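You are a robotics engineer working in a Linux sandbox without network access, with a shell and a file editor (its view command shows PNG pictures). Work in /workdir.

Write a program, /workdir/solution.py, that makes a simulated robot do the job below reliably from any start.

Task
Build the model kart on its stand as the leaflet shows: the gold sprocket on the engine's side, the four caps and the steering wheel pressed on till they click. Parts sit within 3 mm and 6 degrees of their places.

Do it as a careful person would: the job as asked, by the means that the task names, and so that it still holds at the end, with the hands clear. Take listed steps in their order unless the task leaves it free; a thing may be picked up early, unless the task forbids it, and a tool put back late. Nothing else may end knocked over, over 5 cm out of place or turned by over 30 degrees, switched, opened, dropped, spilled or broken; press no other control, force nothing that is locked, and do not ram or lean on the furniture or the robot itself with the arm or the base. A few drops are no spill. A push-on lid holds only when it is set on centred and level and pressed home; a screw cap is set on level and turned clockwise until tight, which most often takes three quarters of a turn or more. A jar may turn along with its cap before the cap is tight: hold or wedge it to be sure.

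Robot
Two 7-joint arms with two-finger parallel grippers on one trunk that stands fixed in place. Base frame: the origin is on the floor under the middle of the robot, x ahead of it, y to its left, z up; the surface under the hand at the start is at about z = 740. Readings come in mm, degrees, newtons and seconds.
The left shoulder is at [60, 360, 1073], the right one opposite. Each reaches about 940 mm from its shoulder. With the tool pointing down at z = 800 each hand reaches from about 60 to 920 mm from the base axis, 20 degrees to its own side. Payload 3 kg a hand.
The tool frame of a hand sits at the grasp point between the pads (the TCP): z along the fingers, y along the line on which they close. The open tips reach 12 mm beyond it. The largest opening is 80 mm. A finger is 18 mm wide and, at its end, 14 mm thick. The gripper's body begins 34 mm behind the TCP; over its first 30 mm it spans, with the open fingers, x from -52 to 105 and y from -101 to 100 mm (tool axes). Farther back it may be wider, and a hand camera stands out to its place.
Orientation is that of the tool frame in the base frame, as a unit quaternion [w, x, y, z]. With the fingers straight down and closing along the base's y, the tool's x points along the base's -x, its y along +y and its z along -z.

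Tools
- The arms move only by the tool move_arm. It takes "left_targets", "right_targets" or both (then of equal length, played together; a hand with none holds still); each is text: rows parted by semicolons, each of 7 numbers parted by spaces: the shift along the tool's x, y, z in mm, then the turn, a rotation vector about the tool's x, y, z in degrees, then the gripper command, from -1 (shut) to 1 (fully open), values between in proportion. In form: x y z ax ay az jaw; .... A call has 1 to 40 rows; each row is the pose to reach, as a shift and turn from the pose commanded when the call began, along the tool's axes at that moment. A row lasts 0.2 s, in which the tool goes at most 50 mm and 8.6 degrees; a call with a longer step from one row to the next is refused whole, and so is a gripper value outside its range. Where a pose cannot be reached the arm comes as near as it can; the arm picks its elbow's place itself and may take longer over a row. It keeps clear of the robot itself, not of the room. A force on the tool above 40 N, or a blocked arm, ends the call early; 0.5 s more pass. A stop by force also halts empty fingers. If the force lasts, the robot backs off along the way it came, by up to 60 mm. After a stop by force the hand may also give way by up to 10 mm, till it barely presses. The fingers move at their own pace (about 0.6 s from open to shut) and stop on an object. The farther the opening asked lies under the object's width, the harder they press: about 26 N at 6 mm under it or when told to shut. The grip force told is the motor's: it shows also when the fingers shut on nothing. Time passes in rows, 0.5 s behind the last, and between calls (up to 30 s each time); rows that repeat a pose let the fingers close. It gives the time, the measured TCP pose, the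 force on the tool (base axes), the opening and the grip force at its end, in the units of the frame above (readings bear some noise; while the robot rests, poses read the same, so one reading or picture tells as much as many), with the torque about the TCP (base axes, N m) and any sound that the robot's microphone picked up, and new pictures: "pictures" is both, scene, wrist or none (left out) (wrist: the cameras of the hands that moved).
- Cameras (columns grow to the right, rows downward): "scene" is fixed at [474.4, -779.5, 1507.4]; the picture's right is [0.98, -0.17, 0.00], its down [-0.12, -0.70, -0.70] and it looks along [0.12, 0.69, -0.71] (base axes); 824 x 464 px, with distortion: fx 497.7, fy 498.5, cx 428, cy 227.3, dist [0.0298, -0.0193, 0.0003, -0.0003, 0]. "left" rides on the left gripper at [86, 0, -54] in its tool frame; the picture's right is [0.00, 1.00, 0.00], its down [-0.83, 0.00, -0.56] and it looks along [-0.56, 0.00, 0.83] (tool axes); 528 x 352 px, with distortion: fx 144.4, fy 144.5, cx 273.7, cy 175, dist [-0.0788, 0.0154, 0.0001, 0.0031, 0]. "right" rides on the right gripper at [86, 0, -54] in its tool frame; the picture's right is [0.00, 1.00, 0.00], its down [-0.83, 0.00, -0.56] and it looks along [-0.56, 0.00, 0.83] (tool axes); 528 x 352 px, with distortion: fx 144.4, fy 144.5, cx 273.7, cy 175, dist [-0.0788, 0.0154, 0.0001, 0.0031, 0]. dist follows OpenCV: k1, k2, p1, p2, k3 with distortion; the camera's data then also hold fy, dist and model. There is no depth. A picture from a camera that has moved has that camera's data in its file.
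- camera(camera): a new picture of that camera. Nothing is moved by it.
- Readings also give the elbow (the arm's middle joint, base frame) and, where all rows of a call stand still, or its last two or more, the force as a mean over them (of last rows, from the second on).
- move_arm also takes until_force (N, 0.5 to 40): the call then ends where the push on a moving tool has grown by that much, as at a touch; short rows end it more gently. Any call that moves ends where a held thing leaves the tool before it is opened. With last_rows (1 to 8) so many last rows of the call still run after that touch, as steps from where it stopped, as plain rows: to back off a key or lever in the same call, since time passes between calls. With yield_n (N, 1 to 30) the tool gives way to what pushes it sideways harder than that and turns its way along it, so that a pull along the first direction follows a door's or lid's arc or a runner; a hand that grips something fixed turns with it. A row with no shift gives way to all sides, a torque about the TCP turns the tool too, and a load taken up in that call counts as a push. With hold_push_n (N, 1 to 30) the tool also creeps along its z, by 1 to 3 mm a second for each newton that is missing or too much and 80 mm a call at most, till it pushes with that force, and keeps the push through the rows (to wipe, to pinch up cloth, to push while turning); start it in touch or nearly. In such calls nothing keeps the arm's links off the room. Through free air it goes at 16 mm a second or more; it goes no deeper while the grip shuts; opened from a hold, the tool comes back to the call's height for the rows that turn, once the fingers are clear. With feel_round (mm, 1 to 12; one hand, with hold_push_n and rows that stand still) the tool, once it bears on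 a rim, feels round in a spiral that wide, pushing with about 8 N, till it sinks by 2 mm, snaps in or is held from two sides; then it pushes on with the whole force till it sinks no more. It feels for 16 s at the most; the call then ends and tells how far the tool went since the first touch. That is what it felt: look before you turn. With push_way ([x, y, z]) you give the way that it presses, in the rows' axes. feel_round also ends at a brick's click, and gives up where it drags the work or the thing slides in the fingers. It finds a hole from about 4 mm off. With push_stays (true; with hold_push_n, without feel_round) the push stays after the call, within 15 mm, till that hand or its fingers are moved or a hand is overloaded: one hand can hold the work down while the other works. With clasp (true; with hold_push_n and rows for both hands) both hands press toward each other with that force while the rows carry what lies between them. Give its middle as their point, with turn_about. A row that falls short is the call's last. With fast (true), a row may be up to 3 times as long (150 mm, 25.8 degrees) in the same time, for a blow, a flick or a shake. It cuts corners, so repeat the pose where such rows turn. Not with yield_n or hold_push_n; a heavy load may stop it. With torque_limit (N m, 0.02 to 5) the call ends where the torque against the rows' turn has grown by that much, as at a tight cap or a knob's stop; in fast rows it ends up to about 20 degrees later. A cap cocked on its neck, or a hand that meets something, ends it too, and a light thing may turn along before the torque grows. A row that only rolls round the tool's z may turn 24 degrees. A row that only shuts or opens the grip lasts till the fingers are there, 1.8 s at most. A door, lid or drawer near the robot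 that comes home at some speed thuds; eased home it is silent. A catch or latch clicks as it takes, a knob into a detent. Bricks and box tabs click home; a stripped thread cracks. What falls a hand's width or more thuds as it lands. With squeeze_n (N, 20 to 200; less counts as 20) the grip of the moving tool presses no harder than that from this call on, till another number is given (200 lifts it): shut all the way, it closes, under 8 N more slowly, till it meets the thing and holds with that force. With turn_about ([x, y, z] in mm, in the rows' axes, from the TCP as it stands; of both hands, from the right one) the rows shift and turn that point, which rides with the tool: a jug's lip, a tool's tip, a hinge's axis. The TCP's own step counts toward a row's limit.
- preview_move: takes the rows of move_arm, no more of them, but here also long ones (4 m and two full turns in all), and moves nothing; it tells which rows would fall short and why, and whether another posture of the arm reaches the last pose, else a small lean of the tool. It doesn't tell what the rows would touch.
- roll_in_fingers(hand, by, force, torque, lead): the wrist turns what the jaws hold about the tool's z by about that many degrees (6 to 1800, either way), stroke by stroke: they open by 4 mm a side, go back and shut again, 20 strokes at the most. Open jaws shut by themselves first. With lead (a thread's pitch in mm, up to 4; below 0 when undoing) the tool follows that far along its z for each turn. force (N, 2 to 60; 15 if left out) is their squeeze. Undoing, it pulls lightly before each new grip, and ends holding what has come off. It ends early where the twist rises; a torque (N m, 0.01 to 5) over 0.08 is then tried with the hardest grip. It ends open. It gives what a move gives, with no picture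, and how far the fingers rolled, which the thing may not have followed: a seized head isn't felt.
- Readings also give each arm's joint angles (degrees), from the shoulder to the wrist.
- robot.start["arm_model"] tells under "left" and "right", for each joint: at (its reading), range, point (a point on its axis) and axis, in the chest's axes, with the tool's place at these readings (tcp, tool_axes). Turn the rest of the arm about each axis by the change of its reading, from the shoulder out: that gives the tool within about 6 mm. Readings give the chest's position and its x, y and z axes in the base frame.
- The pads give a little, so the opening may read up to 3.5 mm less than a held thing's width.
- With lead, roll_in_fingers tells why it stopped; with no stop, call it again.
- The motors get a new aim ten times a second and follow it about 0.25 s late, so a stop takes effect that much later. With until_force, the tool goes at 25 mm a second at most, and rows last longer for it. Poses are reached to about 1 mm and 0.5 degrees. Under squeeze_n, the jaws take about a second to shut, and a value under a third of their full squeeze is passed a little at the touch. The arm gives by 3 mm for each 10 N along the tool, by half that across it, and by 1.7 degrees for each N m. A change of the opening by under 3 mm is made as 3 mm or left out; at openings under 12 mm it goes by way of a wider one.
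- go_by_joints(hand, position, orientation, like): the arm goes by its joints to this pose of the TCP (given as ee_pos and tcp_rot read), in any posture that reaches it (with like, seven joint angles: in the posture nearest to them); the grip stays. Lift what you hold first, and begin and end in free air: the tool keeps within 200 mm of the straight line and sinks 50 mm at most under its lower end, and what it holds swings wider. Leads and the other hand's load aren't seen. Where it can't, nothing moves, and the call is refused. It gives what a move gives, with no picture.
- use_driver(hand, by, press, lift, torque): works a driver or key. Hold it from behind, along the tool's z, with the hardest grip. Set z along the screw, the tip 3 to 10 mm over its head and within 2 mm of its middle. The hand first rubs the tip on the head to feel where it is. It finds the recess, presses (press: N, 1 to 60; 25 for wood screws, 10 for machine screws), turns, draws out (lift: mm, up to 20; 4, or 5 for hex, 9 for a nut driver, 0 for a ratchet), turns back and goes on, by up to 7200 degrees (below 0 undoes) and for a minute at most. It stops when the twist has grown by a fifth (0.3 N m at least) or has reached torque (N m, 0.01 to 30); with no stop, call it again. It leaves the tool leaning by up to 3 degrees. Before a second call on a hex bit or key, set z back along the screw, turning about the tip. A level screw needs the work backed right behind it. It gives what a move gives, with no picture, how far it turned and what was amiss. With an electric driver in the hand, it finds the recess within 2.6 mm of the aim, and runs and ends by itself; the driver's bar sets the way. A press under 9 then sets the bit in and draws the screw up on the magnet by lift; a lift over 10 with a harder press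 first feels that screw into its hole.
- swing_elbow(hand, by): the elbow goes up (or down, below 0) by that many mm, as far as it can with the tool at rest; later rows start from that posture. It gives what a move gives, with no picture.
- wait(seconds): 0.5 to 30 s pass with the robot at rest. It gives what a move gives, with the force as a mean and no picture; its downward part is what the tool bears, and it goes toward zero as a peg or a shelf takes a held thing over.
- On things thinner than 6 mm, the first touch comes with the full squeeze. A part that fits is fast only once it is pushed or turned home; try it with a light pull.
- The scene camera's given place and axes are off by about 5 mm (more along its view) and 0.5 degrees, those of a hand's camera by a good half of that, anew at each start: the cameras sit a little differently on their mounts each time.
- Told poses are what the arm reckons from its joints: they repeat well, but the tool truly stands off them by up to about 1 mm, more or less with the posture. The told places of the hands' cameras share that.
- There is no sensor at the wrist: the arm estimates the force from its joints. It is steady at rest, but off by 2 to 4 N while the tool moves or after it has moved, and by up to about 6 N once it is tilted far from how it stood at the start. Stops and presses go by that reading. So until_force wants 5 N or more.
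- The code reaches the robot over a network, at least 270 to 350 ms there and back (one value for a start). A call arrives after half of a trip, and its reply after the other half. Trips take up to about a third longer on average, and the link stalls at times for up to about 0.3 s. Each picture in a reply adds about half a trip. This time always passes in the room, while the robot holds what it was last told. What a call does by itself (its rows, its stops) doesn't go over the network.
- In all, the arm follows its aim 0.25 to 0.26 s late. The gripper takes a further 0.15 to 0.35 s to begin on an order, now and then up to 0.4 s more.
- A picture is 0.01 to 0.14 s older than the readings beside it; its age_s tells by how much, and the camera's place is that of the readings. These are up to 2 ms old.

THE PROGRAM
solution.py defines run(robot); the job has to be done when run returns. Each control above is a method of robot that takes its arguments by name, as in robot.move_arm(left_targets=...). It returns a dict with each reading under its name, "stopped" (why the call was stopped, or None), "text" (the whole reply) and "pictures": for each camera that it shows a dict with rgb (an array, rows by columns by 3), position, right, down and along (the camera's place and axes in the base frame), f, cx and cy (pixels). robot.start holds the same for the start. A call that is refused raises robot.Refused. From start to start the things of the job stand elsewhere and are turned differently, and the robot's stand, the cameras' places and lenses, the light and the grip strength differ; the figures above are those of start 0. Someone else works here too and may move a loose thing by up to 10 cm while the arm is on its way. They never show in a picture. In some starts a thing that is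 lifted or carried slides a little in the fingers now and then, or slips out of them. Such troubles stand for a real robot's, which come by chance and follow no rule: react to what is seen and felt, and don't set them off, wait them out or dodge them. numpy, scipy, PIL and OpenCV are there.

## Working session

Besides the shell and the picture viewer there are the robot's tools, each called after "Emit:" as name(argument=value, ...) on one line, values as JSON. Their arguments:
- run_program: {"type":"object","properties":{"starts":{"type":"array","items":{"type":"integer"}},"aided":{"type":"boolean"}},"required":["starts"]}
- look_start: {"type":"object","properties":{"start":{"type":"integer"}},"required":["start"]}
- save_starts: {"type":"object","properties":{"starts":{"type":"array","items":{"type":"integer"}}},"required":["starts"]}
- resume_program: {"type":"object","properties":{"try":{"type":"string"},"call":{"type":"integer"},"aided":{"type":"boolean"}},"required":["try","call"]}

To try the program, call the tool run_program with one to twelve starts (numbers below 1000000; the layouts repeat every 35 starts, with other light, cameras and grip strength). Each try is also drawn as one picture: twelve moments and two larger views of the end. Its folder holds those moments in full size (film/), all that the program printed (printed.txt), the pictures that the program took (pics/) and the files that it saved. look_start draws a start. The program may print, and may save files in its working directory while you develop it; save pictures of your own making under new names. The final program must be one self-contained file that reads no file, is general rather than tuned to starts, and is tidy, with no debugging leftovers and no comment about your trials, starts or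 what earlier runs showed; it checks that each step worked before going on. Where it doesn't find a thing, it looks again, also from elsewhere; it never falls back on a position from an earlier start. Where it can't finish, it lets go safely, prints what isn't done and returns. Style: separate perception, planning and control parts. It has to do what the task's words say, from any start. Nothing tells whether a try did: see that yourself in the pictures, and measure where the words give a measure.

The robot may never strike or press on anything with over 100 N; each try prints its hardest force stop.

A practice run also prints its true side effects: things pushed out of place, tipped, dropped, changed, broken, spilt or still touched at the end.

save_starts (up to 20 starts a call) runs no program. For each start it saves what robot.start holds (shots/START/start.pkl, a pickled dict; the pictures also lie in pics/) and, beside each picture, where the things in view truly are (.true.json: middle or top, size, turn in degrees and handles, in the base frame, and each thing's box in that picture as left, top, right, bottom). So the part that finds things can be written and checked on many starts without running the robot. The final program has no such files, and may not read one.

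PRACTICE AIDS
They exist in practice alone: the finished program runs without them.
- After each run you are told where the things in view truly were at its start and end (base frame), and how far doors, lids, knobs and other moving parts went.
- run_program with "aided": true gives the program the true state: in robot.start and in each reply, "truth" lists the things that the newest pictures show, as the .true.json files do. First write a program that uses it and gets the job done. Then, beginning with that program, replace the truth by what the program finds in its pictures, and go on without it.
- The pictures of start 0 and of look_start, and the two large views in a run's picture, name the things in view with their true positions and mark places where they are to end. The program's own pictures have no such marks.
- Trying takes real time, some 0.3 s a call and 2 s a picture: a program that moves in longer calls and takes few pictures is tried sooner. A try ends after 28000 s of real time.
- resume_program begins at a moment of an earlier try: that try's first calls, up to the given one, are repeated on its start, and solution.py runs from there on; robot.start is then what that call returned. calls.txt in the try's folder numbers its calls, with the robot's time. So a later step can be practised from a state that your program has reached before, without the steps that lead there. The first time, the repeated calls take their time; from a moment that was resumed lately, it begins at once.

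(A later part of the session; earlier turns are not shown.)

Emit:
run_program(starts=[44,45,53,57,36,41,43,46,47], aided=true)

```text
start 44: the program ran to its end; ended at 1473 s after 712 calls; force stops 0; side effects: none; picture: runs/021_start44/film.png
truly, at the start (base frame, mm): kart rear axle middle [593.0, 85.0, 770.0], turned -90.0 degrees; kart front wheel middle [650.0, -335.0, 769.0], turned -90.0 degrees; side pod middle [405.0, -32.0, 761.0], turned -90.0 degrees; kart front wheel middle [563.0, -335.0, 769.0], turned -90.0 degrees; side pod middle [405.0, -208.0, 761.0], turned -90.0 degrees; kart seat middle [691.0, 20.0, 779.0], turned 157.0 degrees; kart engine middle [551.0, 199.0, 772.0], turned -69.0 degrees; kart radiator middle [392.0, 162.0, 775.0], turned -4.0 degrees; kart silencer middle [509.0, 176.0, 766.0], turned 0.0 degrees; steering column middle [593.0, -449.0, 776.0], turned 95.0 degrees; kart fuel tank middle [646.0, -417.0, 766.0], turned 52.0 degrees; number panel middle [495.0, -452.0, 777.0], turned 178.0 degrees; nose cone middle [540.0, -564.0, 752.0], turned -96.0 degrees; kart rear bumper middle [553.0, 257.0, 764.0], turned -91.0 degrees; axle cap middle [362.0, -117.0, 747.0], turned -57.0 degrees; kingpin cap middle [643.0, -253.0, 756.0], turned -74.0 degrees
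truly, at the end (base frame, mm): kart rear axle middle [546.0, -35.0, 781.0], turned -90.0 degrees; kart front wheel middle [483.0, -195.0, 779.0], turned 89.0 degrees; side pod middle [472.0, -112.0, 779.0], turned 90.0 degrees; kart front wheel middle [606.0, -197.0, 779.0], turned -91.0 degrees; side pod middle [619.0, -114.0, 779.0], turned -90.0 degrees; kart seat middle [546.0, -80.0, 797.0], turned -90.0 degrees; kart engine middle [506.0, -81.0, 790.0], turned -90.0 degrees; kart radiator middle [586.0, -82.0, 793.0], turned -91.0 degrees; kart silencer middle [545.0, -6.0, 784.0], turned -91.0 degrees; steering column middle [545.0, -136.0, 794.0], turned -90.0 degrees; kart fuel tank middle [545.0, -169.0, 784.0], turned 89.0 degrees; number panel middle [545.0, -202.0, 795.0], turned -90.0 degrees; nose cone middle [544.0, -241.0, 779.0], turned -90.0 degrees; kart rear bumper middle [546.0, 18.0, 782.0], turned 89.0 degrees; axle cap middle [592.0, -35.0, 792.0], turned -89.0 degrees; kingpin cap middle [593.0, -196.0, 793.0], turned -15.0 degrees
Not fitted: steering wheel

start 45: the program ran to its end; ended at 962 s after 476 calls; force stops 0; side effects: km wheel is still touched; picture: runs/021_start45/film.png
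truly, at the start (base frame, mm): kart rear axle middle [666.0, 215.0, 770.0], turned 0.0 degrees; kart front wheel middle [632.0, -209.0, 768.0], turned 90.0 degrees; side pod middle [406.0, 118.0, 761.0], turned -90.0 degrees; kart front wheel middle [563.0, -185.0, 769.0], turned -90.0 degrees; side pod middle [405.0, -58.0, 761.0], turned -90.0 degrees; kart seat middle [753.0, 333.0, 769.0], turned 28.0 degrees; kart engine middle [542.0, 324.0, 772.0], turned 72.0 degrees; kart radiator middle [763.0, 418.0, 747.0], turned -12.0 degrees; kart silencer middle [390.0, 423.0, 766.0], turned 107.0 degrees; steering column middle [585.0, -265.0, 776.0], turned -90.0 degrees; kart fuel tank middle [653.0, -148.0, 766.0], turned -66.0 degrees; number panel middle [483.0, -296.0, 777.0], turned 44.0 degrees; nose cone middle [631.0, -414.0, 757.0], turned -33.0 degrees; kart rear bumper middle [588.0, 444.0, 764.0], turned 86.0 degrees; axle cap middle [397.0, 322.0, 756.0], turned 53.0 degrees; kingpin cap middle [531.0, -277.0, 756.0], turned 129.0 degrees
truly, at the end (base frame, mm): kart rear axle middle [546.0, 114.0, 781.0], turned -90.0 degrees; kart front wheel middle [484.0, -47.0, 779.0], turned 90.0 degrees; side pod middle [406.0, 118.0, 761.0], turned -90.0 degrees; kart front wheel middle [607.0, -47.0, 779.0], turned -90.0 degrees; side pod middle [406.0, -58.0, 761.0], turned -90.0 degrees; kart seat middle [546.0, 69.0, 797.0], turned -90.0 degrees; kart engine middle [506.0, 68.0, 790.0], turned -91.0 degrees; kart radiator middle [587.0, 68.0, 793.0], turned -90.0 degrees; kart silencer middle [546.0, 143.0, 784.0], turned 91.0 degrees; steering column middle [546.0, 14.0, 794.0], turned -93.0 degrees; kart fuel tank middle [546.0, -20.0, 784.0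], turned -90.0 degrees; number panel middle [483.0, -296.0, 777.0], turned 44.0 degrees; nose cone middle [632.0, -414.0, 757.0], turned -33.0 degrees; kart rear bumper middle [588.0, 444.0, 764.0], turned 86.0 degrees; axle cap middle [500.0, 114.0, 792.0], turned 90.0 degrees; kingpin cap middle [498.0, -47.0, 793.0], turned 128.0 degrees
 2645, in fit
    outcome = self.attempt(kind, place, shunned)
  File "solution.py", line 2692, in attempt
    return Outcome.FITTED if self.handler.insert(stop) else Outcome.REFUSED
                             ~~~~~~~~~~~~~~~~~~~^^^^^^
  File "solution.py", line 2514, in insert
    self._press_with_tips(hand, kind, goal, clicks)
    ~~~~~~~~~~~~~~~~~~~~~^^^^^^^^^^^^^^^^^^^^^^^^^^
  File "solution.py", line 2587, in _press_with_tips
    if (arms.pose(hand) - tool)[2, 3] < SEATED + 2:
                                        ^^^^^^
NameError: name 'SEATED' is not defined. Did you mean: 'SEAT'?

start 53: the program ran to its end; ended at 1037 s after 504 calls; force stops 0; side effects: none; picture: runs/021_start53/film.png
truly, at the start (base frame, mm): kart rear axle middle [693.0, 185.0, 770.0], turned -90.0 degrees; kart front wheel middle [752.0, -197.0, 768.0], turned -30.0 degrees; side pod middle [456.0, 45.0, 752.0], turned 86.0 degrees; kart front wheel middle [686.0, -190.0, 768.0], turned 98.0 degrees; side pod middle [505.0, -108.0, 761.0], turned -90.0 degrees; kart seat middle [856.0, 266.0, 769.0], turned 113.0 degrees; kart engine middle [692.0, 328.0, 772.0], turned -17.0 degrees; kart radiator middle [625.0, 277.0, 775.0], turned -119.0 degrees; kart silencer middle [585.0, 390.0, 766.0], turned -83.0 degrees; steering column middle [698.0, -333.0, 776.0], turned 82.0 degrees; kart fuel tank middle [742.0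, -272.0, 766.0], turned 50.0 degrees; number panel middle [605.0, -314.0, 777.0], turned -90.0 degrees; nose cone middle [593.0, -409.0, 761.0], turned -106.0 degrees; kart rear bumper middle [802.0, 393.0, 764.0], turned 104.0 degrees; axle cap middle [575.0, 283.0, 756.0], turned -94.0 degrees; kingpin cap middle [784.0, -121.0, 756.0], turned -27.0 degrees
truly, at the end (base frame, mm): kart rear axle middle [645.0, 64.0, 781.0], turned -90.0 degrees; kart front wheel middle [584.0, -97.0, 779.0], turned 90.0 degrees; side pod middle [571.0, -13.0, 779.0], turned 90.0 degrees; kart front wheel middle [707.0, -96.0, 779.0], turned -90.0 degrees; side pod middle [719.0, -13.0, 779.0], turned -90.0 degrees; kart seat middle [645.0, 20.0, 797.0], turned -89.0 degrees; kart engine middle [605.0, 18.0, 790.0], turned -89.0 degrees; kart radiator middle [686.0, 17.0, 793.0], turned -90.0 degrees; kart silencer middle [645.0, 93.0, 784.0], turned -90.0 degrees; steering column middle [645.0, -37.0, 794.0], turned -90.0 degrees; kart fuel tank middle [645.0, -70.0, 784.0], turned 90.0 degrees; number panel middle [645.0, -103.0, 795.0], turned -90.0 degrees; nose cone middle [645.0, -141.0, 779.0], turned -90.0 degrees; kart rear bumper middle [644.0, 118.0, 782.0], turned 90.0 degrees; axle cap middle [691.0, 65.0, 792.0], turned -90.0 degrees; kingpin cap middle [693.0, -96.0, 793.0], turned -176.0 degrees
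The kart is built.

start 57: the program ran to its end; ended at 1326 s after 619 calls; force stops 0; side effects: none; picture: runs/021_start57/film.png
truly, at the start (base frame, mm): kart rear axle middle [693.0, 285.0, 770.0], turned -90.0 degrees; kart front wheel middle [768.0, -131.0, 768.0], turned 73.0 degrees; side pod middle [506.0, 168.0, 761.0], turned -90.0 degrees; kart front wheel middle [706.0, -146.0, 768.0], turned -154.0 degrees; side pod middle [506.0, -8.0, 761.0], turned -90.0 degrees; kart seat middle [807.0, 133.0, 779.0], turned 19.0 degrees; kart engine middle [729.0, 397.0, 772.0], turned -41.0 degrees; kart radiator middle [517.0, 409.0, 775.0], turned 104.0 degrees; kart silencer middle [628.0, 432.0, 766.0], turned 115.0 degrees; steering column middle [667.0, -266.0, 776.0], turned 150.0 degrees; kart fuel tank middle [624.0, -249.0, 766.0], turned -95.0 degrees; number panel middle [621.0, -185.0, 777.0], turned 0.0 degrees; nose cone middle [659.0, -378.0, 752.0], turned -143.0 degrees; kart rear bumper middle [773.0, 532.0, 749.0], turned -84.0 degrees; axle cap middle [471.0, 343.0, 753.0], turned -20.0 degrees; kingpin cap middle [748.0, -235.0, 756.0], turned 77.0 degrees
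truly, at the end (base frame, mm): kart rear axle middle [645.0, 165.0, 781.0], turned -90.0 degrees; kart front wheel middle [584.0, 4.0, 779.0], turned 90.0 degrees; side pod middle [572.0, 87.0, 779.0], turned 90.0 degrees; kart front wheel middle [707.0, 4.0, 779.0], turned 90.0 degrees; side pod middle [719.0, 88.0, 779.0], turned -89.0 degrees; kart seat middle [645.0, 120.0, 797.0], turned -90.0 degrees; kart engine middle [605.0, 119.0, 790.0], turned -90.0 degrees; kart radiator middle [686.0, 118.0, 793.0], turned -89.0 degrees; kart silencer middle [644.0, 194.0, 784.0], turned 90.0 degrees; steering column middle [645.0, 64.0, 794.0], turned -90.0 degrees; kart fuel tank middle [645.0, 31.0, 784.0], turned -90.0 degrees; number panel middle [646.0, -2.0, 795.0], turned -90.0 degrees; nose cone middle [646.0, -40.0, 779.0], turned -90.0 degrees; kart rear bumper middle [644.0, 218.0, 782.0], turned -89.0 degrees; axle cap middle [599.0, 165.0, 792.0], turned 90.0 degrees; kingpin cap middle [694.0, 4.0, 793.0], turned 77.0 degrees
The kart is built.

start 36: the program ran to its end; ended at 976 s after 483 calls; force stops 0; side effects: none; picture: runs/021_start36/film.png
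truly, at the start (base frame, mm): kart rear axle middle [693.0, 285.0, 770.0], turned -90.0 degrees; kart front wheel middle [750.0, -135.0, 769.0], turned -90.0 degrees; side pod middle [465.0, 245.0, 753.0], turned -82.0 degrees; kart front wheel middle [663.0, -135.0, 769.0], turned -90.0 degrees; side pod middle [506.0, -8.0, 761.0], turned -90.0 degrees; kart seat middle [761.0, 377.0, 779.0], turned -90.0 degrees; kart engine middle [687.0, 397.0, 772.0], turned 100.0 degrees; kart radiator middle [571.0, 386.0, 775.0], turned 18.0 degrees; kart silencer middle [530.0, 531.0, 748.0], turned -123.0 degrees; steering column middle [653.0, -247.0, 776.0], turned -114.0 degrees; kart fuel tank middle [757.0, -193.0, 766.0], turned -96.0 degrees; number panel middle [614.0, -192.0, 777.0], turned 147.0 degrees; nose cone middle [754.0, -283.0, 761.0], turned -104.0 degrees; kart rear bumper middle [671.0, 522.0, 760.0], turned 58.0 degrees; axle cap middle [486.0, 385.0, 756.0], turned 30.0 degrees; kingpin cap middle [758.0, -13.0, 756.0], turned -43.0 degrees
truly, at the end (base frame, mm): kart rear axle middle [646.0, 165.0, 781.0], turned -90.0 degrees; kart front wheel middle [583.0, 4.0, 779.0], turned 90.0 degrees; side pod middle [572.0, 88.0, 779.0], turned 90.0 degrees; kart front wheel middle [706.0, 3.0, 779.0], turned -91.0 degrees; side pod middle [718.0, 87.0, 779.0], turned -90.0 degrees; kart seat middle [645.0, 120.0, 797.0], turned -90.0 degrees; kart engine middle [605.0, 119.0, 790.0], turned -90.0 degrees; kart radiator middle [686.0, 118.0, 793.0], turned -90.0 degrees; kart silencer middle [645.0, 194.0, 784.0], turned 90.0 degrees; steering column middle [645.0, 64.0, 794.0], turned -90.0 degrees; kart fuel tank middle [645.0, 31.0, 784.0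], turned -90.0 degrees; number panel middle [645.0, -3.0, 795.0], turned -90.0 degrees; nose cone middle [645.0, -40.0, 779.0], turned -90.0 degrees; kart rear bumper middle [646.0, 218.0, 782.0], turned -90.0 degrees; axle cap middle [599.0, 165.0, 792.0], turned -90.0 degrees; kingpin cap middle [693.0, 4.0, 793.0], turned -59.0 degrees
The kart is built.

start 41: the program ran to its end; ended at 1225 s after 567 calls; force stops 0; side effects: none; picture: runs/021_start41/film.png
truly, at the start (base frame, mm): kart rear axle middle [693.0, 185.0, 770.0], turned -90.0 degrees; kart front wheel middle [788.0, -201.0, 768.0], turned 144.0 degrees; side pod middle [506.0, 68.0, 761.0], turned -90.0 degrees; kart front wheel middle [705.0, -272.0, 768.0], turned 13.0 degrees; side pod middle [505.0, -108.0, 761.0], turned -90.0 degrees; kart seat middle [794.0, 274.0, 779.0], turned 96.0 degrees; kart engine middle [643.0, 258.0, 772.0], turned 92.0 degrees; kart radiator middle [761.0, 451.0, 747.0], turned -63.0 degrees; kart silencer middle [447.0, 387.0, 748.0], turned 153.0 degrees; steering column middle [706.0, -350.0, 776.0], turned 126.0 degrees; kart fuel tank middle [665.0, -172.0, 766.0], turned -61.0 degrees; number panel middle [609.0, -281.0, 777.0], turned 166.0 degrees; nose cone middle [713.0, -459.0, 758.0], turned -26.0 degrees; kart rear bumper middle [619.0, 415.0, 760.0], turned 59.0 degrees; axle cap middle [476.0, 313.0, 755.0], turned 151.0 degrees; kingpin cap middle [584.0, -345.0, 756.0], turned 36.0 degrees
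truly, at the end (base frame, mm): kart rear axle middle [645.0, 64.0, 781.0], turned -90.0 degrees; kart front wheel middle [706.0, -97.0, 779.0], turned -90.0 degrees; side pod middle [572.0, -14.0, 779.0], turned 90.0 degrees; kart front wheel middle [583.0, -96.0, 779.0], turned 90.0 degrees; side pod middle [718.0, -14.0, 779.0], turned -90.0 degrees; kart seat middle [645.0, 19.0, 797.0], turned -90.0 degrees; kart engine middle [605.0, 18.0, 790.0], turned -90.0 degrees; kart radiator middle [686.0, 17.0, 793.0], turned -90.0 degrees; kart silencer middle [645.0, 94.0, 784.0], turned -89.0 degrees; steering column middle [645.0, -37.0, 794.0], turned -91.0 degrees; kart fuel tank middle [645.0, -70.0, 784.0], turned -90.0 degrees; number panel middle [644.0, -103.0, 795.0], turned -90.0 degrees; nose cone middle [645.0, -141.0, 779.0], turned -90.0 degrees; kart rear bumper middle [645.0, 118.0, 782.0], turned -90.0 degrees; axle cap middle [599.0, 65.0, 792.0], turned -90.0 degrees; kingpin cap middle [597.0, -96.0, 793.0], turned 22.0 degrees
The kart is built.

start 43: the program ran to its end; ended at 251 s after 122 calls; force stops 0; side effects: km bearing1 is still touched; picture: runs/021_start43/film.png
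truly, at the start (base frame, mm): kart rear axle middle [793.0, 85.0, 770.0], turned -90.0 degrees; kart front wheel middle [850.0, -335.0, 769.0], turned -90.0 degrees; side pod middle [567.0, 131.0, 753.0], turned -98.0 degrees; kart front wheel middle [874.0, -262.0, 768.0], turned -122.0 degrees; side pod middle [605.0, -208.0, 761.0], turned -90.0 degrees; kart seat middle [861.0, 177.0, 779.0], turned -90.0 degrees; kart engine middle [771.0, 149.0, 772.0], turned 86.0 degrees; kart radiator middle [655.0, 331.0, 747.0], turned -100.0 degrees; kart silencer middle [690.0, 203.0, 766.0], turned 141.0 degrees; steering column middle [817.0, -410.0, 776.0], turned 60.0 degrees; kart fuel tank middle [869.0, -399.0, 766.0], turned 171.0 degrees; number panel middle [733.0, -419.0, 777.0], turned -29.0 degrees; nose cone middle [722.0, -555.0, 759.0], turned 29.0 degrees; kart rear bumper middle [768.0, 297.0, 764.0], turned 73.0 degrees; axle cap middle [563.0, -174.0, 747.0], turned -93.0 degrees; kingpin cap middle [808.0, -268.0, 756.0], turned -49.0 degrees
truly, at the end (base frame, mm): kart rear axle middle [745.0, -35.0, 781.0], turned -90.0 degrees; kart front wheel middle [850.0, -335.0, 769.0], turned -90.0 degrees; side pod middle [567.0, 131.0, 753.0], turned -98.0 degrees; kart front wheel middle [874.0, -262.0, 768.0], turned -122.0 degrees; side pod middle [606.0, -208.0, 761.0], turned -90.0 degrees; kart seat middle [861.0, 177.0, 779.0], turned -90.0 degrees; kart engine middle [772.0, 149.0, 772.0], turned 86.0 degrees; kart radiator middle [655.0, 331.0, 747.0], turned -100.0 degrees; kart silencer middle [690.0, 203.0, 766.0], turned 141.0 degrees; steering column middle [817.0, -410.0, 776.0], turned 60.0 degrees; kart fuel tank middle [869.0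, -399.0, 766.0], turned 171.0 degrees; number panel middle [733.0, -419.0, 777.0], turned -29.0 degrees; nose cone middle [722.0, -555.0, 759.0], turned 29.0 degrees; kart rear bumper middle [768.0, 297.0, 764.0], turned 73.0 degrees; axle cap middle [792.0, -35.0, 792.0], turned -90.0 degrees; kingpin cap middle [808.0, -268.0, 756.0], turned -49.0 degrees
 2645, in fit
    outcome = self.attempt(kind, place, shunned)
  File "solution.py", line 2692, in attempt
    return Outcome.FITTED if self.handler.insert(stop) else Outcome.REFUSED
                             ~~~~~~~~~~~~~~~~~~~^^^^^^
  File "solution.py", line 2514, in insert
    self._press_with_tips(hand, kind, goal, clicks)
    ~~~~~~~~~~~~~~~~~~~~~^^^^^^^^^^^^^^^^^^^^^^^^^^
  File "solution.py", line 2587, in _press_with_tips
    if (arms.pose(hand) - tool)[2, 3] < SEATED + 2:
                                        ^^^^^^
NameError: name 'SEATED' is not defined. Did you mean: 'SEAT'?

start 46: the program ran to its end; ended at 1110 s after 546 calls; force stops 0; side effects: none; picture: runs/021_start46/film.png
truly, at the start (base frame, mm): kart rear axle middle [823.0, 206.0, 760.0], turned 170.0 degrees; kart front wheel middle [738.0, -116.0, 768.0], turned 56.0 degrees; side pod middle [456.0, 168.0, 761.0], turned -90.0 degrees; kart front wheel middle [672.0, -109.0, 768.0], turned 75.0 degrees; side pod middle [456.0, -8.0, 761.0], turned -90.0 degrees; kart seat middle [638.0, 268.0, 779.0], turned -179.0 degrees; kart engine middle [637.0, 339.0, 772.0], turned 21.0 degrees; kart radiator middle [442.0, 392.0, 775.0], turned 42.0 degrees; kart silencer middle [575.0, 375.0, 766.0], turned -15.0 degrees; steering column middle [663.0, -216.0, 776.0], turned 139.0 degrees; kart fuel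 tank middle [732.0, -198.0, 766.0], turned -31.0 degrees; number panel middle [531.0, -193.0, 777.0], turned -126.0 degrees; nose cone middle [635.0, -323.0, 761.0], turned 13.0 degrees; kart rear bumper middle [674.0, 495.0, 764.0], turned -19.0 degrees; axle cap middle [475.0, 517.0, 747.0], turned -123.0 degrees; kingpin cap middle [529.0, -128.0, 756.0], turned -90.0 degrees
truly, at the end (base frame, mm): kart rear axle middle [596.0, 164.0, 781.0], turned 90.0 degrees; kart front wheel middle [657.0, 4.0, 779.0], turned -90.0 degrees; side pod middle [522.0, 86.0, 779.0], turned 90.0 degrees; kart front wheel middle [534.0, 4.0, 779.0], turned 90.0 degrees; side pod middle [668.0, 87.0, 779.0], turned -90.0 degrees; kart seat middle [595.0, 119.0, 797.0], turned -89.0 degrees; kart engine middle [555.0, 118.0, 790.0], turned -89.0 degrees; kart radiator middle [636.0, 118.0, 793.0], turned 90.0 degrees; kart silencer middle [595.0, 193.0, 784.0], turned 90.0 degrees; steering column middle [595.0, 63.0, 794.0], turned -90.0 degrees; kart fuel tank middle [595.0, 31.0, 784.0], turned -90.0 degrees; number panel middle [596.0, -3.0, 795.0], turned -90.0 degrees; nose cone middle [595.0, -41.0, 779.0], turned -90.0 degrees; kart rear bumper middle [595.0, 217.0, 782.0], turned 90.0 degrees; axle cap middle [549.0, 165.0, 792.0], turned -90.0 degrees; kingpin cap middle [643.0, 4.0, 793.0], turned -120.0 degrees
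The kart is built.

start 47: the program ran to its end; ended at 989 s after 489 calls; force stops 0; side effects: none; picture: runs/021_start47/film.png
truly, at the start (base frame, mm): kart rear axle middle [643.0, 85.0, 770.0], turned -90.0 degrees; kart front wheel middle [717.0, -336.0, 768.0], turned 1.0 degrees; side pod middle [456.0, -32.0, 761.0], turned -90.0 degrees; kart front wheel middle [613.0, -335.0, 769.0], turned -90.0 degrees; side pod middle [456.0, -208.0, 761.0], turned -90.0 degrees; kart seat middle [711.0, 177.0, 779.0], turned -90.0 degrees; kart engine middle [601.0, 243.0, 772.0], turned 74.0 degrees; kart radiator middle [564.0, 152.0, 775.0], turned 22.0 degrees; kart silencer middle [413.0, 171.0, 756.0], turned -21.0 degrees; steering column middle [642.0, -388.0, 776.0], turned 163.0 degrees; kart fuel tank middle [692.0, -401.0, 766.0], turned -4.0 degrees; number panel middle [547.0, -450.0, 777.0], turned 52.0 degrees; nose cone middle [626.0, -527.0, 761.0], turned 80.0 degrees; kart rear bumper middle [478.0, 317.0, 761.0], turned -130.0 degrees; axle cap middle [413.0, -91.0, 747.0], turned -75.0 degrees; kingpin cap middle [525.0, -384.0, 756.0], turned 110.0 degrees
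truly, at the end (base frame, mm): kart rear axle middle [596.0, -35.0, 781.0], turned -90.0 degrees; kart front wheel middle [533.0, -197.0, 779.0], turned 90.0 degrees; side pod middle [522.0, -113.0, 779.0], turned 90.0 degrees; kart front wheel middle [656.0, -197.0, 779.0], turned -90.0 degrees; side pod middle [669.0, -113.0, 779.0], turned -90.0 degrees; kart seat middle [595.0, -80.0, 797.0], turned -90.0 degrees; kart engine middle [555.0, -82.0, 790.0], turned -91.0 degrees; kart radiator middle [636.0, -83.0, 793.0], turned 90.0 degrees; kart silencer middle [595.0, -7.0, 784.0], turned 90.0 degrees; steering column middle [595.0, -137.0, 794.0], turned -90.0 degrees; kart fuel tank middle [595.0, -170.0, 784.0], turned 89.0 degrees; number panel middle [595.0, -203.0, 795.0], turned -90.0 degrees; nose cone middle [594.0, -241.0, 779.0], turned -90.0 degrees; kart rear bumper middle [595.0, 17.0, 782.0], turned 90.0 degrees; axle cap middle [549.0, -35.0, 792.0], turned 90.0 degrees; kingpin cap middle [547.0, -196.0, 793.0], turned -53.0 degrees
The kart is built.
```

```bash
cd /workdir; ls; wc -l src/*.py
```

```text
__pycache__
build.sh
c.sh
ch.pkl
colour_data.py
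colour_fit.py
colours.pkl
dev_survey.py
devlib.py
devtail.py
diag.py
dn.py
e1.py
e2.py
ev.sh
exp1.py
fit_ch.py
fit_fing.py
fit_mount.py
fit_parts.py
fitted.txt
hl.py
ih.py
ih1.py
ih2.py
ih3.py
ih4.py
kart.py
kart_old.py
kit_guess.py
lg.sh
mfit.py
mkref.py
mosaic.py
mount.pkl
ortho.py
pics
pl.py
poses.pkl
pt.sh
ptest.py
rep.py
runs
rv.py
setfn.py
shots
sl.sh
slides.py
solution.py
src
start0
stats.py
sv.py
t.py
t1.py
t2.py
v
watch.py
   263 src/10_geometry.py
   201 src/20_kit.py
   113 src/25_parts.py
   192 src/30_views.py
   141 src/40_fit.py
   366 src/45_search.py
   175 src/50_world.py
    84 src/60_reach.py
    97 src/62_terrain.py
   151 src/64_grips.py
   236 src/66_planner.py
    67 src/68_sights.py
   165 src/80_arms.py
   106 src/85_scout.py
   247 src/88_handler.py
   125 src/90_builder.py
  2729 total
```

```bash
cd /workdir; cat src/88_handler.py
```

```text
# ======================================================================================
# Control: handling one part
# ======================================================================================

FEELING_REACH, FEELING_FORCE, FINGER_TIP = 4, 8, 12.0
LOWEST_SEAT, WIDEST_MISS, SLIDE_SCORE = -4.0, 6.5, 0.2
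HELD_PRESSES, TIP_PRESSES = (20, 25), (20, 30)


class Handler:
    """Takes, carries and leaves one part at a time.

    While it holds one, hand and kind tell which; gripped is its pose in the hand as taken, in_hand as last seen.
    """

    def __init__(self, scout):
        self.scout, self.pilot, self.arms, self.world = scout, scout.pilot, scout.arms, scout.world
        self.hand = self.kind = self.gripped = self.in_hand = None
        self.slides = 0

    @property
    def pose(self):
        """Where the held part is."""
        return self.arms.pose(self.hand) @ self.in_hand

    @property
    def hold(self):
        return Hold(self.kind, self.in_hand, self.arms.opening(self.hand))

    @property
    def load(self):
        return np.zeros((0, 3)) if self.hand is None else carry(self.in_hand, probes_of(self.kind.shape, 8.0))

    def _above(self, tool, opening, least=25.0):
        """The pose above a tool pose that is clear of everything."""
        probes = np.vstack([hand_probes(opening), self.load])
        lift = self.pilot.planner().room.lift(carry(tool, probes)) + HEADROOM * (self.hand is not None)
        return shift(z=max(least, lift)) @ tool

    def _tool_for(self, pose, height=0.0):
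        """The tool pose that holds the part at some height above a pose."""
        return shift(z=height) @ pose @ inverse(self.in_hand)

    def _bring_over(self, stop):
        return self.pilot.go(self.hand, self._above(self._tool_for(stop.pose), stop.opening), self.load)

    def _look_at_hold(self, refine=True):
        """Checks that the part hasn't slid in the fingers; gives the view."""
        view = self.scout.view(self.hand)
        near, best = place_in_hand(self.kind, self.in_hand, view)
        slid = best.score > near.score + SLIDE_SCORE * (1 + self.slides / 2)
        note("in hand", tell(inverse(view.tool) @ near.pose @ inverse(self.in_hand)), round(near.score, 2), show(near), *(("SLID" if slid else "other", round(best.score, 2), show(best)) if best.score > near.score + 0.1 else ()))  #dev
        if slid or refine:
            self.in_hand = inverse(view.tool) @ (best if slid else near).pose
        if slid:
            self.slides += 1
            raise Slip
        return view

    def _let_go(self, opening):
        """Opens the hand and draws it up; tells which hand that was."""
        hand, self.hand = self.hand, None
        self.arms.set_opening(hand, opening)
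        self.arms.glide(hand, shift(z=25) @ self.arms.pose(hand), step=7)
        return hand

    def pick(self, part, plan, views):
        """Takes the part and lifts it; tells whether that worked."""
        arms, stop, hand = self.arms, plan.pick, plan.pick.hand
        arms.asked[hand] = stop.opening
        above = self._above(stop.tool, stop.opening)
        if not self.pilot.go(hand, above):
            return False
        pose = self.world.confirm(part, stop.pose, views, self.scout.view(hand))
        if pose is None:
            return False
        tool = pose @ inverse(stop.pose) @ stop.tool
        reached = arms.creep(hand, tool)
        if reached and not arms.is_at(hand, tool, 0.9):
            arms.creep(hand, tool)
        note("reach", reached, tell(inverse(tool) @ arms.pose(hand)))  #dev
        if reached and arms.grip(hand, plan.width):
            note("grip", arms.opening(hand), plan.width)  #dev
            self.world.loose.remove(part)
            self.hand, self.kind = hand, part.kind
            self.gripped = self.in_hand = part.kind.as_gripped(inverse(arms.pose(hand)) @ pose, arms.opening(hand))
            self.gripped[1, 3] += (inverse(tool) @ pose - inverse(arms.pose(hand)) @ pose)[1, 3]
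            if arms.creep(hand, shift(z=16) @ tool, force=2 * TOUCH):
                arms.glide(hand, self._above(tool, stop.opening, 40), rest=1)
                self._look_at_hold()
                return True
            self.world.loose.append(part)
            self.hand = None
        note("pick failed", arms.opening(hand), plan.width)  #dev
        arms.set_opening(hand, stop.opening)
        arms.glide(hand, above, step=10)
        return False

    def stop_for(self, stop):
        """The planned stop, or a new one if the part doesn't sit in the hand as planned; None if there is none."""
        distance, angle = gap_between(self._tool_for(stop.pose), stop.tool)
        if distance < 3 and angle < 6:
            return stop
        note("replanning", distance, angle)  #dev
        return self.pilot.planner().release(self.hand, self.hold, stop.pose)

    def set_down(self, stop):
        """Leaves the part on the mat."""
        if self._bring_over(stop):
            self.arms.creep(self.hand, self._tool_for(stop.pose, 4))
            self.arms.creep(self.hand, self._tool_for(stop.pose, -2), step=1)
            self.world.loose.append(Sighting(self.kind, self.pose, 0))
            self._let_go(stop.opening)

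    def _lay_aside(self):
        """Leaves the part on any free spot, upright if that can be."""
        for stop in self.pilot.planner().ways_down(self.hand, self.hold):
            self.set_down(stop)
            if self.hand is None:
                return
        raise Trouble(f"there is no place to put the {self.kind.name} down")

    def hand_over(self, plan):
        """Passes the part to the other hand in the air."""
        arms, giver, taker = self.arms, plan.put, plan.onward.pick
        if not self.pilot.go(giver.hand, self._tool_for(giver.pose), self.load):
            return
        self._look_at_hold()
        tool = self.pose @ inverse(taker.pose) @ taker.tool
        arms.asked[taker.hand] = taker.opening
        leaving = taker
        try:
            if (self.pilot.go(taker.hand, tool @ shift(z=-60), alone=False) and arms.creep(taker.hand, tool)
                    and arms.grip(taker.hand, plan.onward.width)):
                self.hand, self.in_hand, leaving = taker.hand, inverse(tool) @ self.pose, giver
        finally:
            note("hand over", leaving is giver, arms.opening(taker.hand), plan.onward.width, tell(inverse(tool) @ arms.pose(taker.hand)))  #dev
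            arms.set_opening(leaving.hand, leaving.opening)
            arms.glide(leaving.hand, arms.pose(leaving.hand) @ shift(z=-70), step=14)
            self.pilot.park(leaving.hand)
        self._look_at_hold()

    def insert(self, stop):
        """Puts the part on its pegs and lets go; tells whether it is home. If it won't go on, it stays in the hand."""
        arms, kind, clicks = self.arms, self.kind, self.arms.clicks
        goal = self._put_on(inverse(self.world.chassis) @ stop.pose) if self._bring_over(stop) else None
        if goal is None:
            return False
        if kind.clicks:
            with contextlib.suppress(Slip):
                self._press(self.hand, HELD_PRESSES, clicks)
        hand, left = self._let_go(stop.opening), Sighting(kind, goal, 0)
        self.world.loose.append(left)
        self.slides = 0
        if kind.clicks:
            if arms.clicks == clicks:
                self._press_with_tips(hand, kind, goal, clicks)
            found = None if arms.clicks > clicks else left
        else:
            found = self.scout.doubt(kind, goal, [self.scout.view(hand)], left)
        self.world.loose.remove(left)
        self.world.loose += [] if found is None else [found]
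        return found is None

    def _put_on(self, spot):
        """Brings the part down onto a spot of the chassis; gives its pose there, or None if it won't go on."""
        self._look_at_hold(refine=False)
        for _ in range(2):
            goal = self._aim(spot)
            if goal is None or self._lower(goal):
                return goal
        return None

    def _aim(self, spot):
        """Holds the part just over its pegs; gives its goal as it shows from there, or None if something is in the way."""
        goal, height = self.world.chassis @ spot, self.kind.depth + 4
        for _ in range(3):
            self.arms.creep(self.hand, self._tool_for(goal, height), force=1.5 * TOUCH)
            hindered = (self.pose - goal)[2, 3] > height + 3
            view = self._look_at_hold()
            if hindered:
                note("hindered", tell(inverse(goal) @ self.pose))  #dev
                return None
            goal = self.world.follow_chassis([view], [(self.kind.shape, self.pose)]) @ spot
            note("aim", tell(inverse(goal) @ self.pose))  #dev
            if np.linalg.norm((self.pose - goal)[:2, 3]) < 2.5:
                break
        tool = self.arms.pose(self.hand)
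        reckoned, seen = (tool @ self.gripped - self.world.chassis @ spot)[2, 3], (self.pose - goal)[2, 3]
        self.in_hand = inverse(tool) @ shift(z=(reckoned - seen) / 2) @ self.pose
        return goal

    def _lower(self, goal):
        """Brings the part down, feeling for the pegs if it comes to rest on them; lifts it again unless it went on."""
        arms, hand, depth = self.arms, self.hand, self.kind.depth
        ready, seated = self._tool_for(goal, depth + 2), min(depth / 2, 5)
        if arms.creep(hand, ready) and not arms.is_at(hand, ready, 0.8):
            arms.creep(hand, ready)
        before, (aside, height) = np.inf, self._sink(ready, goal)
        while seated < height < min(depth + 3, before - 1.5) and aside < WIDEST_MISS:
            arms.push_down(hand, FEELING_FORCE, 3, feel_round=FEELING_REACH)
            before, (aside, height) = height, self._sink(arms.pose(hand), goal)
        if LOWEST_SEAT < height < seated and aside < WIDEST_MISS:
            return True
        arms.creep(hand, shift(z=max(depth + 4 - height, 3)) @ arms.pose(hand), force=2 * TOUCH)
        return False

    def _sink(self, tool, goal):
        """Goes down from a tool pose till the part bears on something; gives how far it is beside and above its goal."""
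        self.arms.creep(self.hand, shift(z=LOWEST_SEAT - 2 - (tool @ self.in_hand - goal)[2, 3]) @ tool, step=1)
        miss = (self.pose - goal)[:3, 3]
        note("down", np.round(miss @ self.world.chassis[:3, :3], 1))  #dev
        return np.linalg.norm(miss[:2]), miss[2]

    def _press(self, hand, forces, clicks):
        """Pushes down ever harder till there is a new click, and eases off."""
        for force in forces:
            if self.arms.clicks == clicks:
                self.arms.push_down(hand, force, 12)
        self.arms.push_down(hand, 4, 5)

    def _press_with_tips(self, hand, kind, goal, clicks):
        arms = self.arms
        top = [*goal[:2, 3], tops(kind.shape, goal, goal[None, :2, 3])[0]]
        tool = frame(top, arms.pose(hand)[:3, :3]) @ shift(z=-FINGER_TIP)
        arms.glide(hand, shift(z=20) @ arms.pose(hand), step=10)
        arms.set_opening(hand, 0)
        arms.creep(hand, shift(z=12) @ tool)
        arms.creep(hand, shift(z=-4) @ tool, step=1)
        if (arms.pose(hand) - tool)[2, 3] < SEATED + 2:
            self._press(hand, TIP_PRESSES, clicks)
        arms.glide(hand, shift(z=30) @ tool, step=7)

    def empty_hand(self):
        """Puts down what is still in the fingers, or notes where it fell."""
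        while self.hand is not None:
            with contextlib.suppress(Slip):
                tool, opening = self.arms.pose(self.hand), self.arms.opening(self.hand)
                if opening > 2:
                    self.arms.creep(self.hand, self._above(tool, opening, 5), force=2 * TOUCH)
                    self._lay_aside()
                else:
                    note("fell", show(Sighting(self.kind, self.pose, 0)))  #dev
                    self.world.loose.append(self.world.fallen(self.kind, self.pose))
                    self._let_go(0)
```

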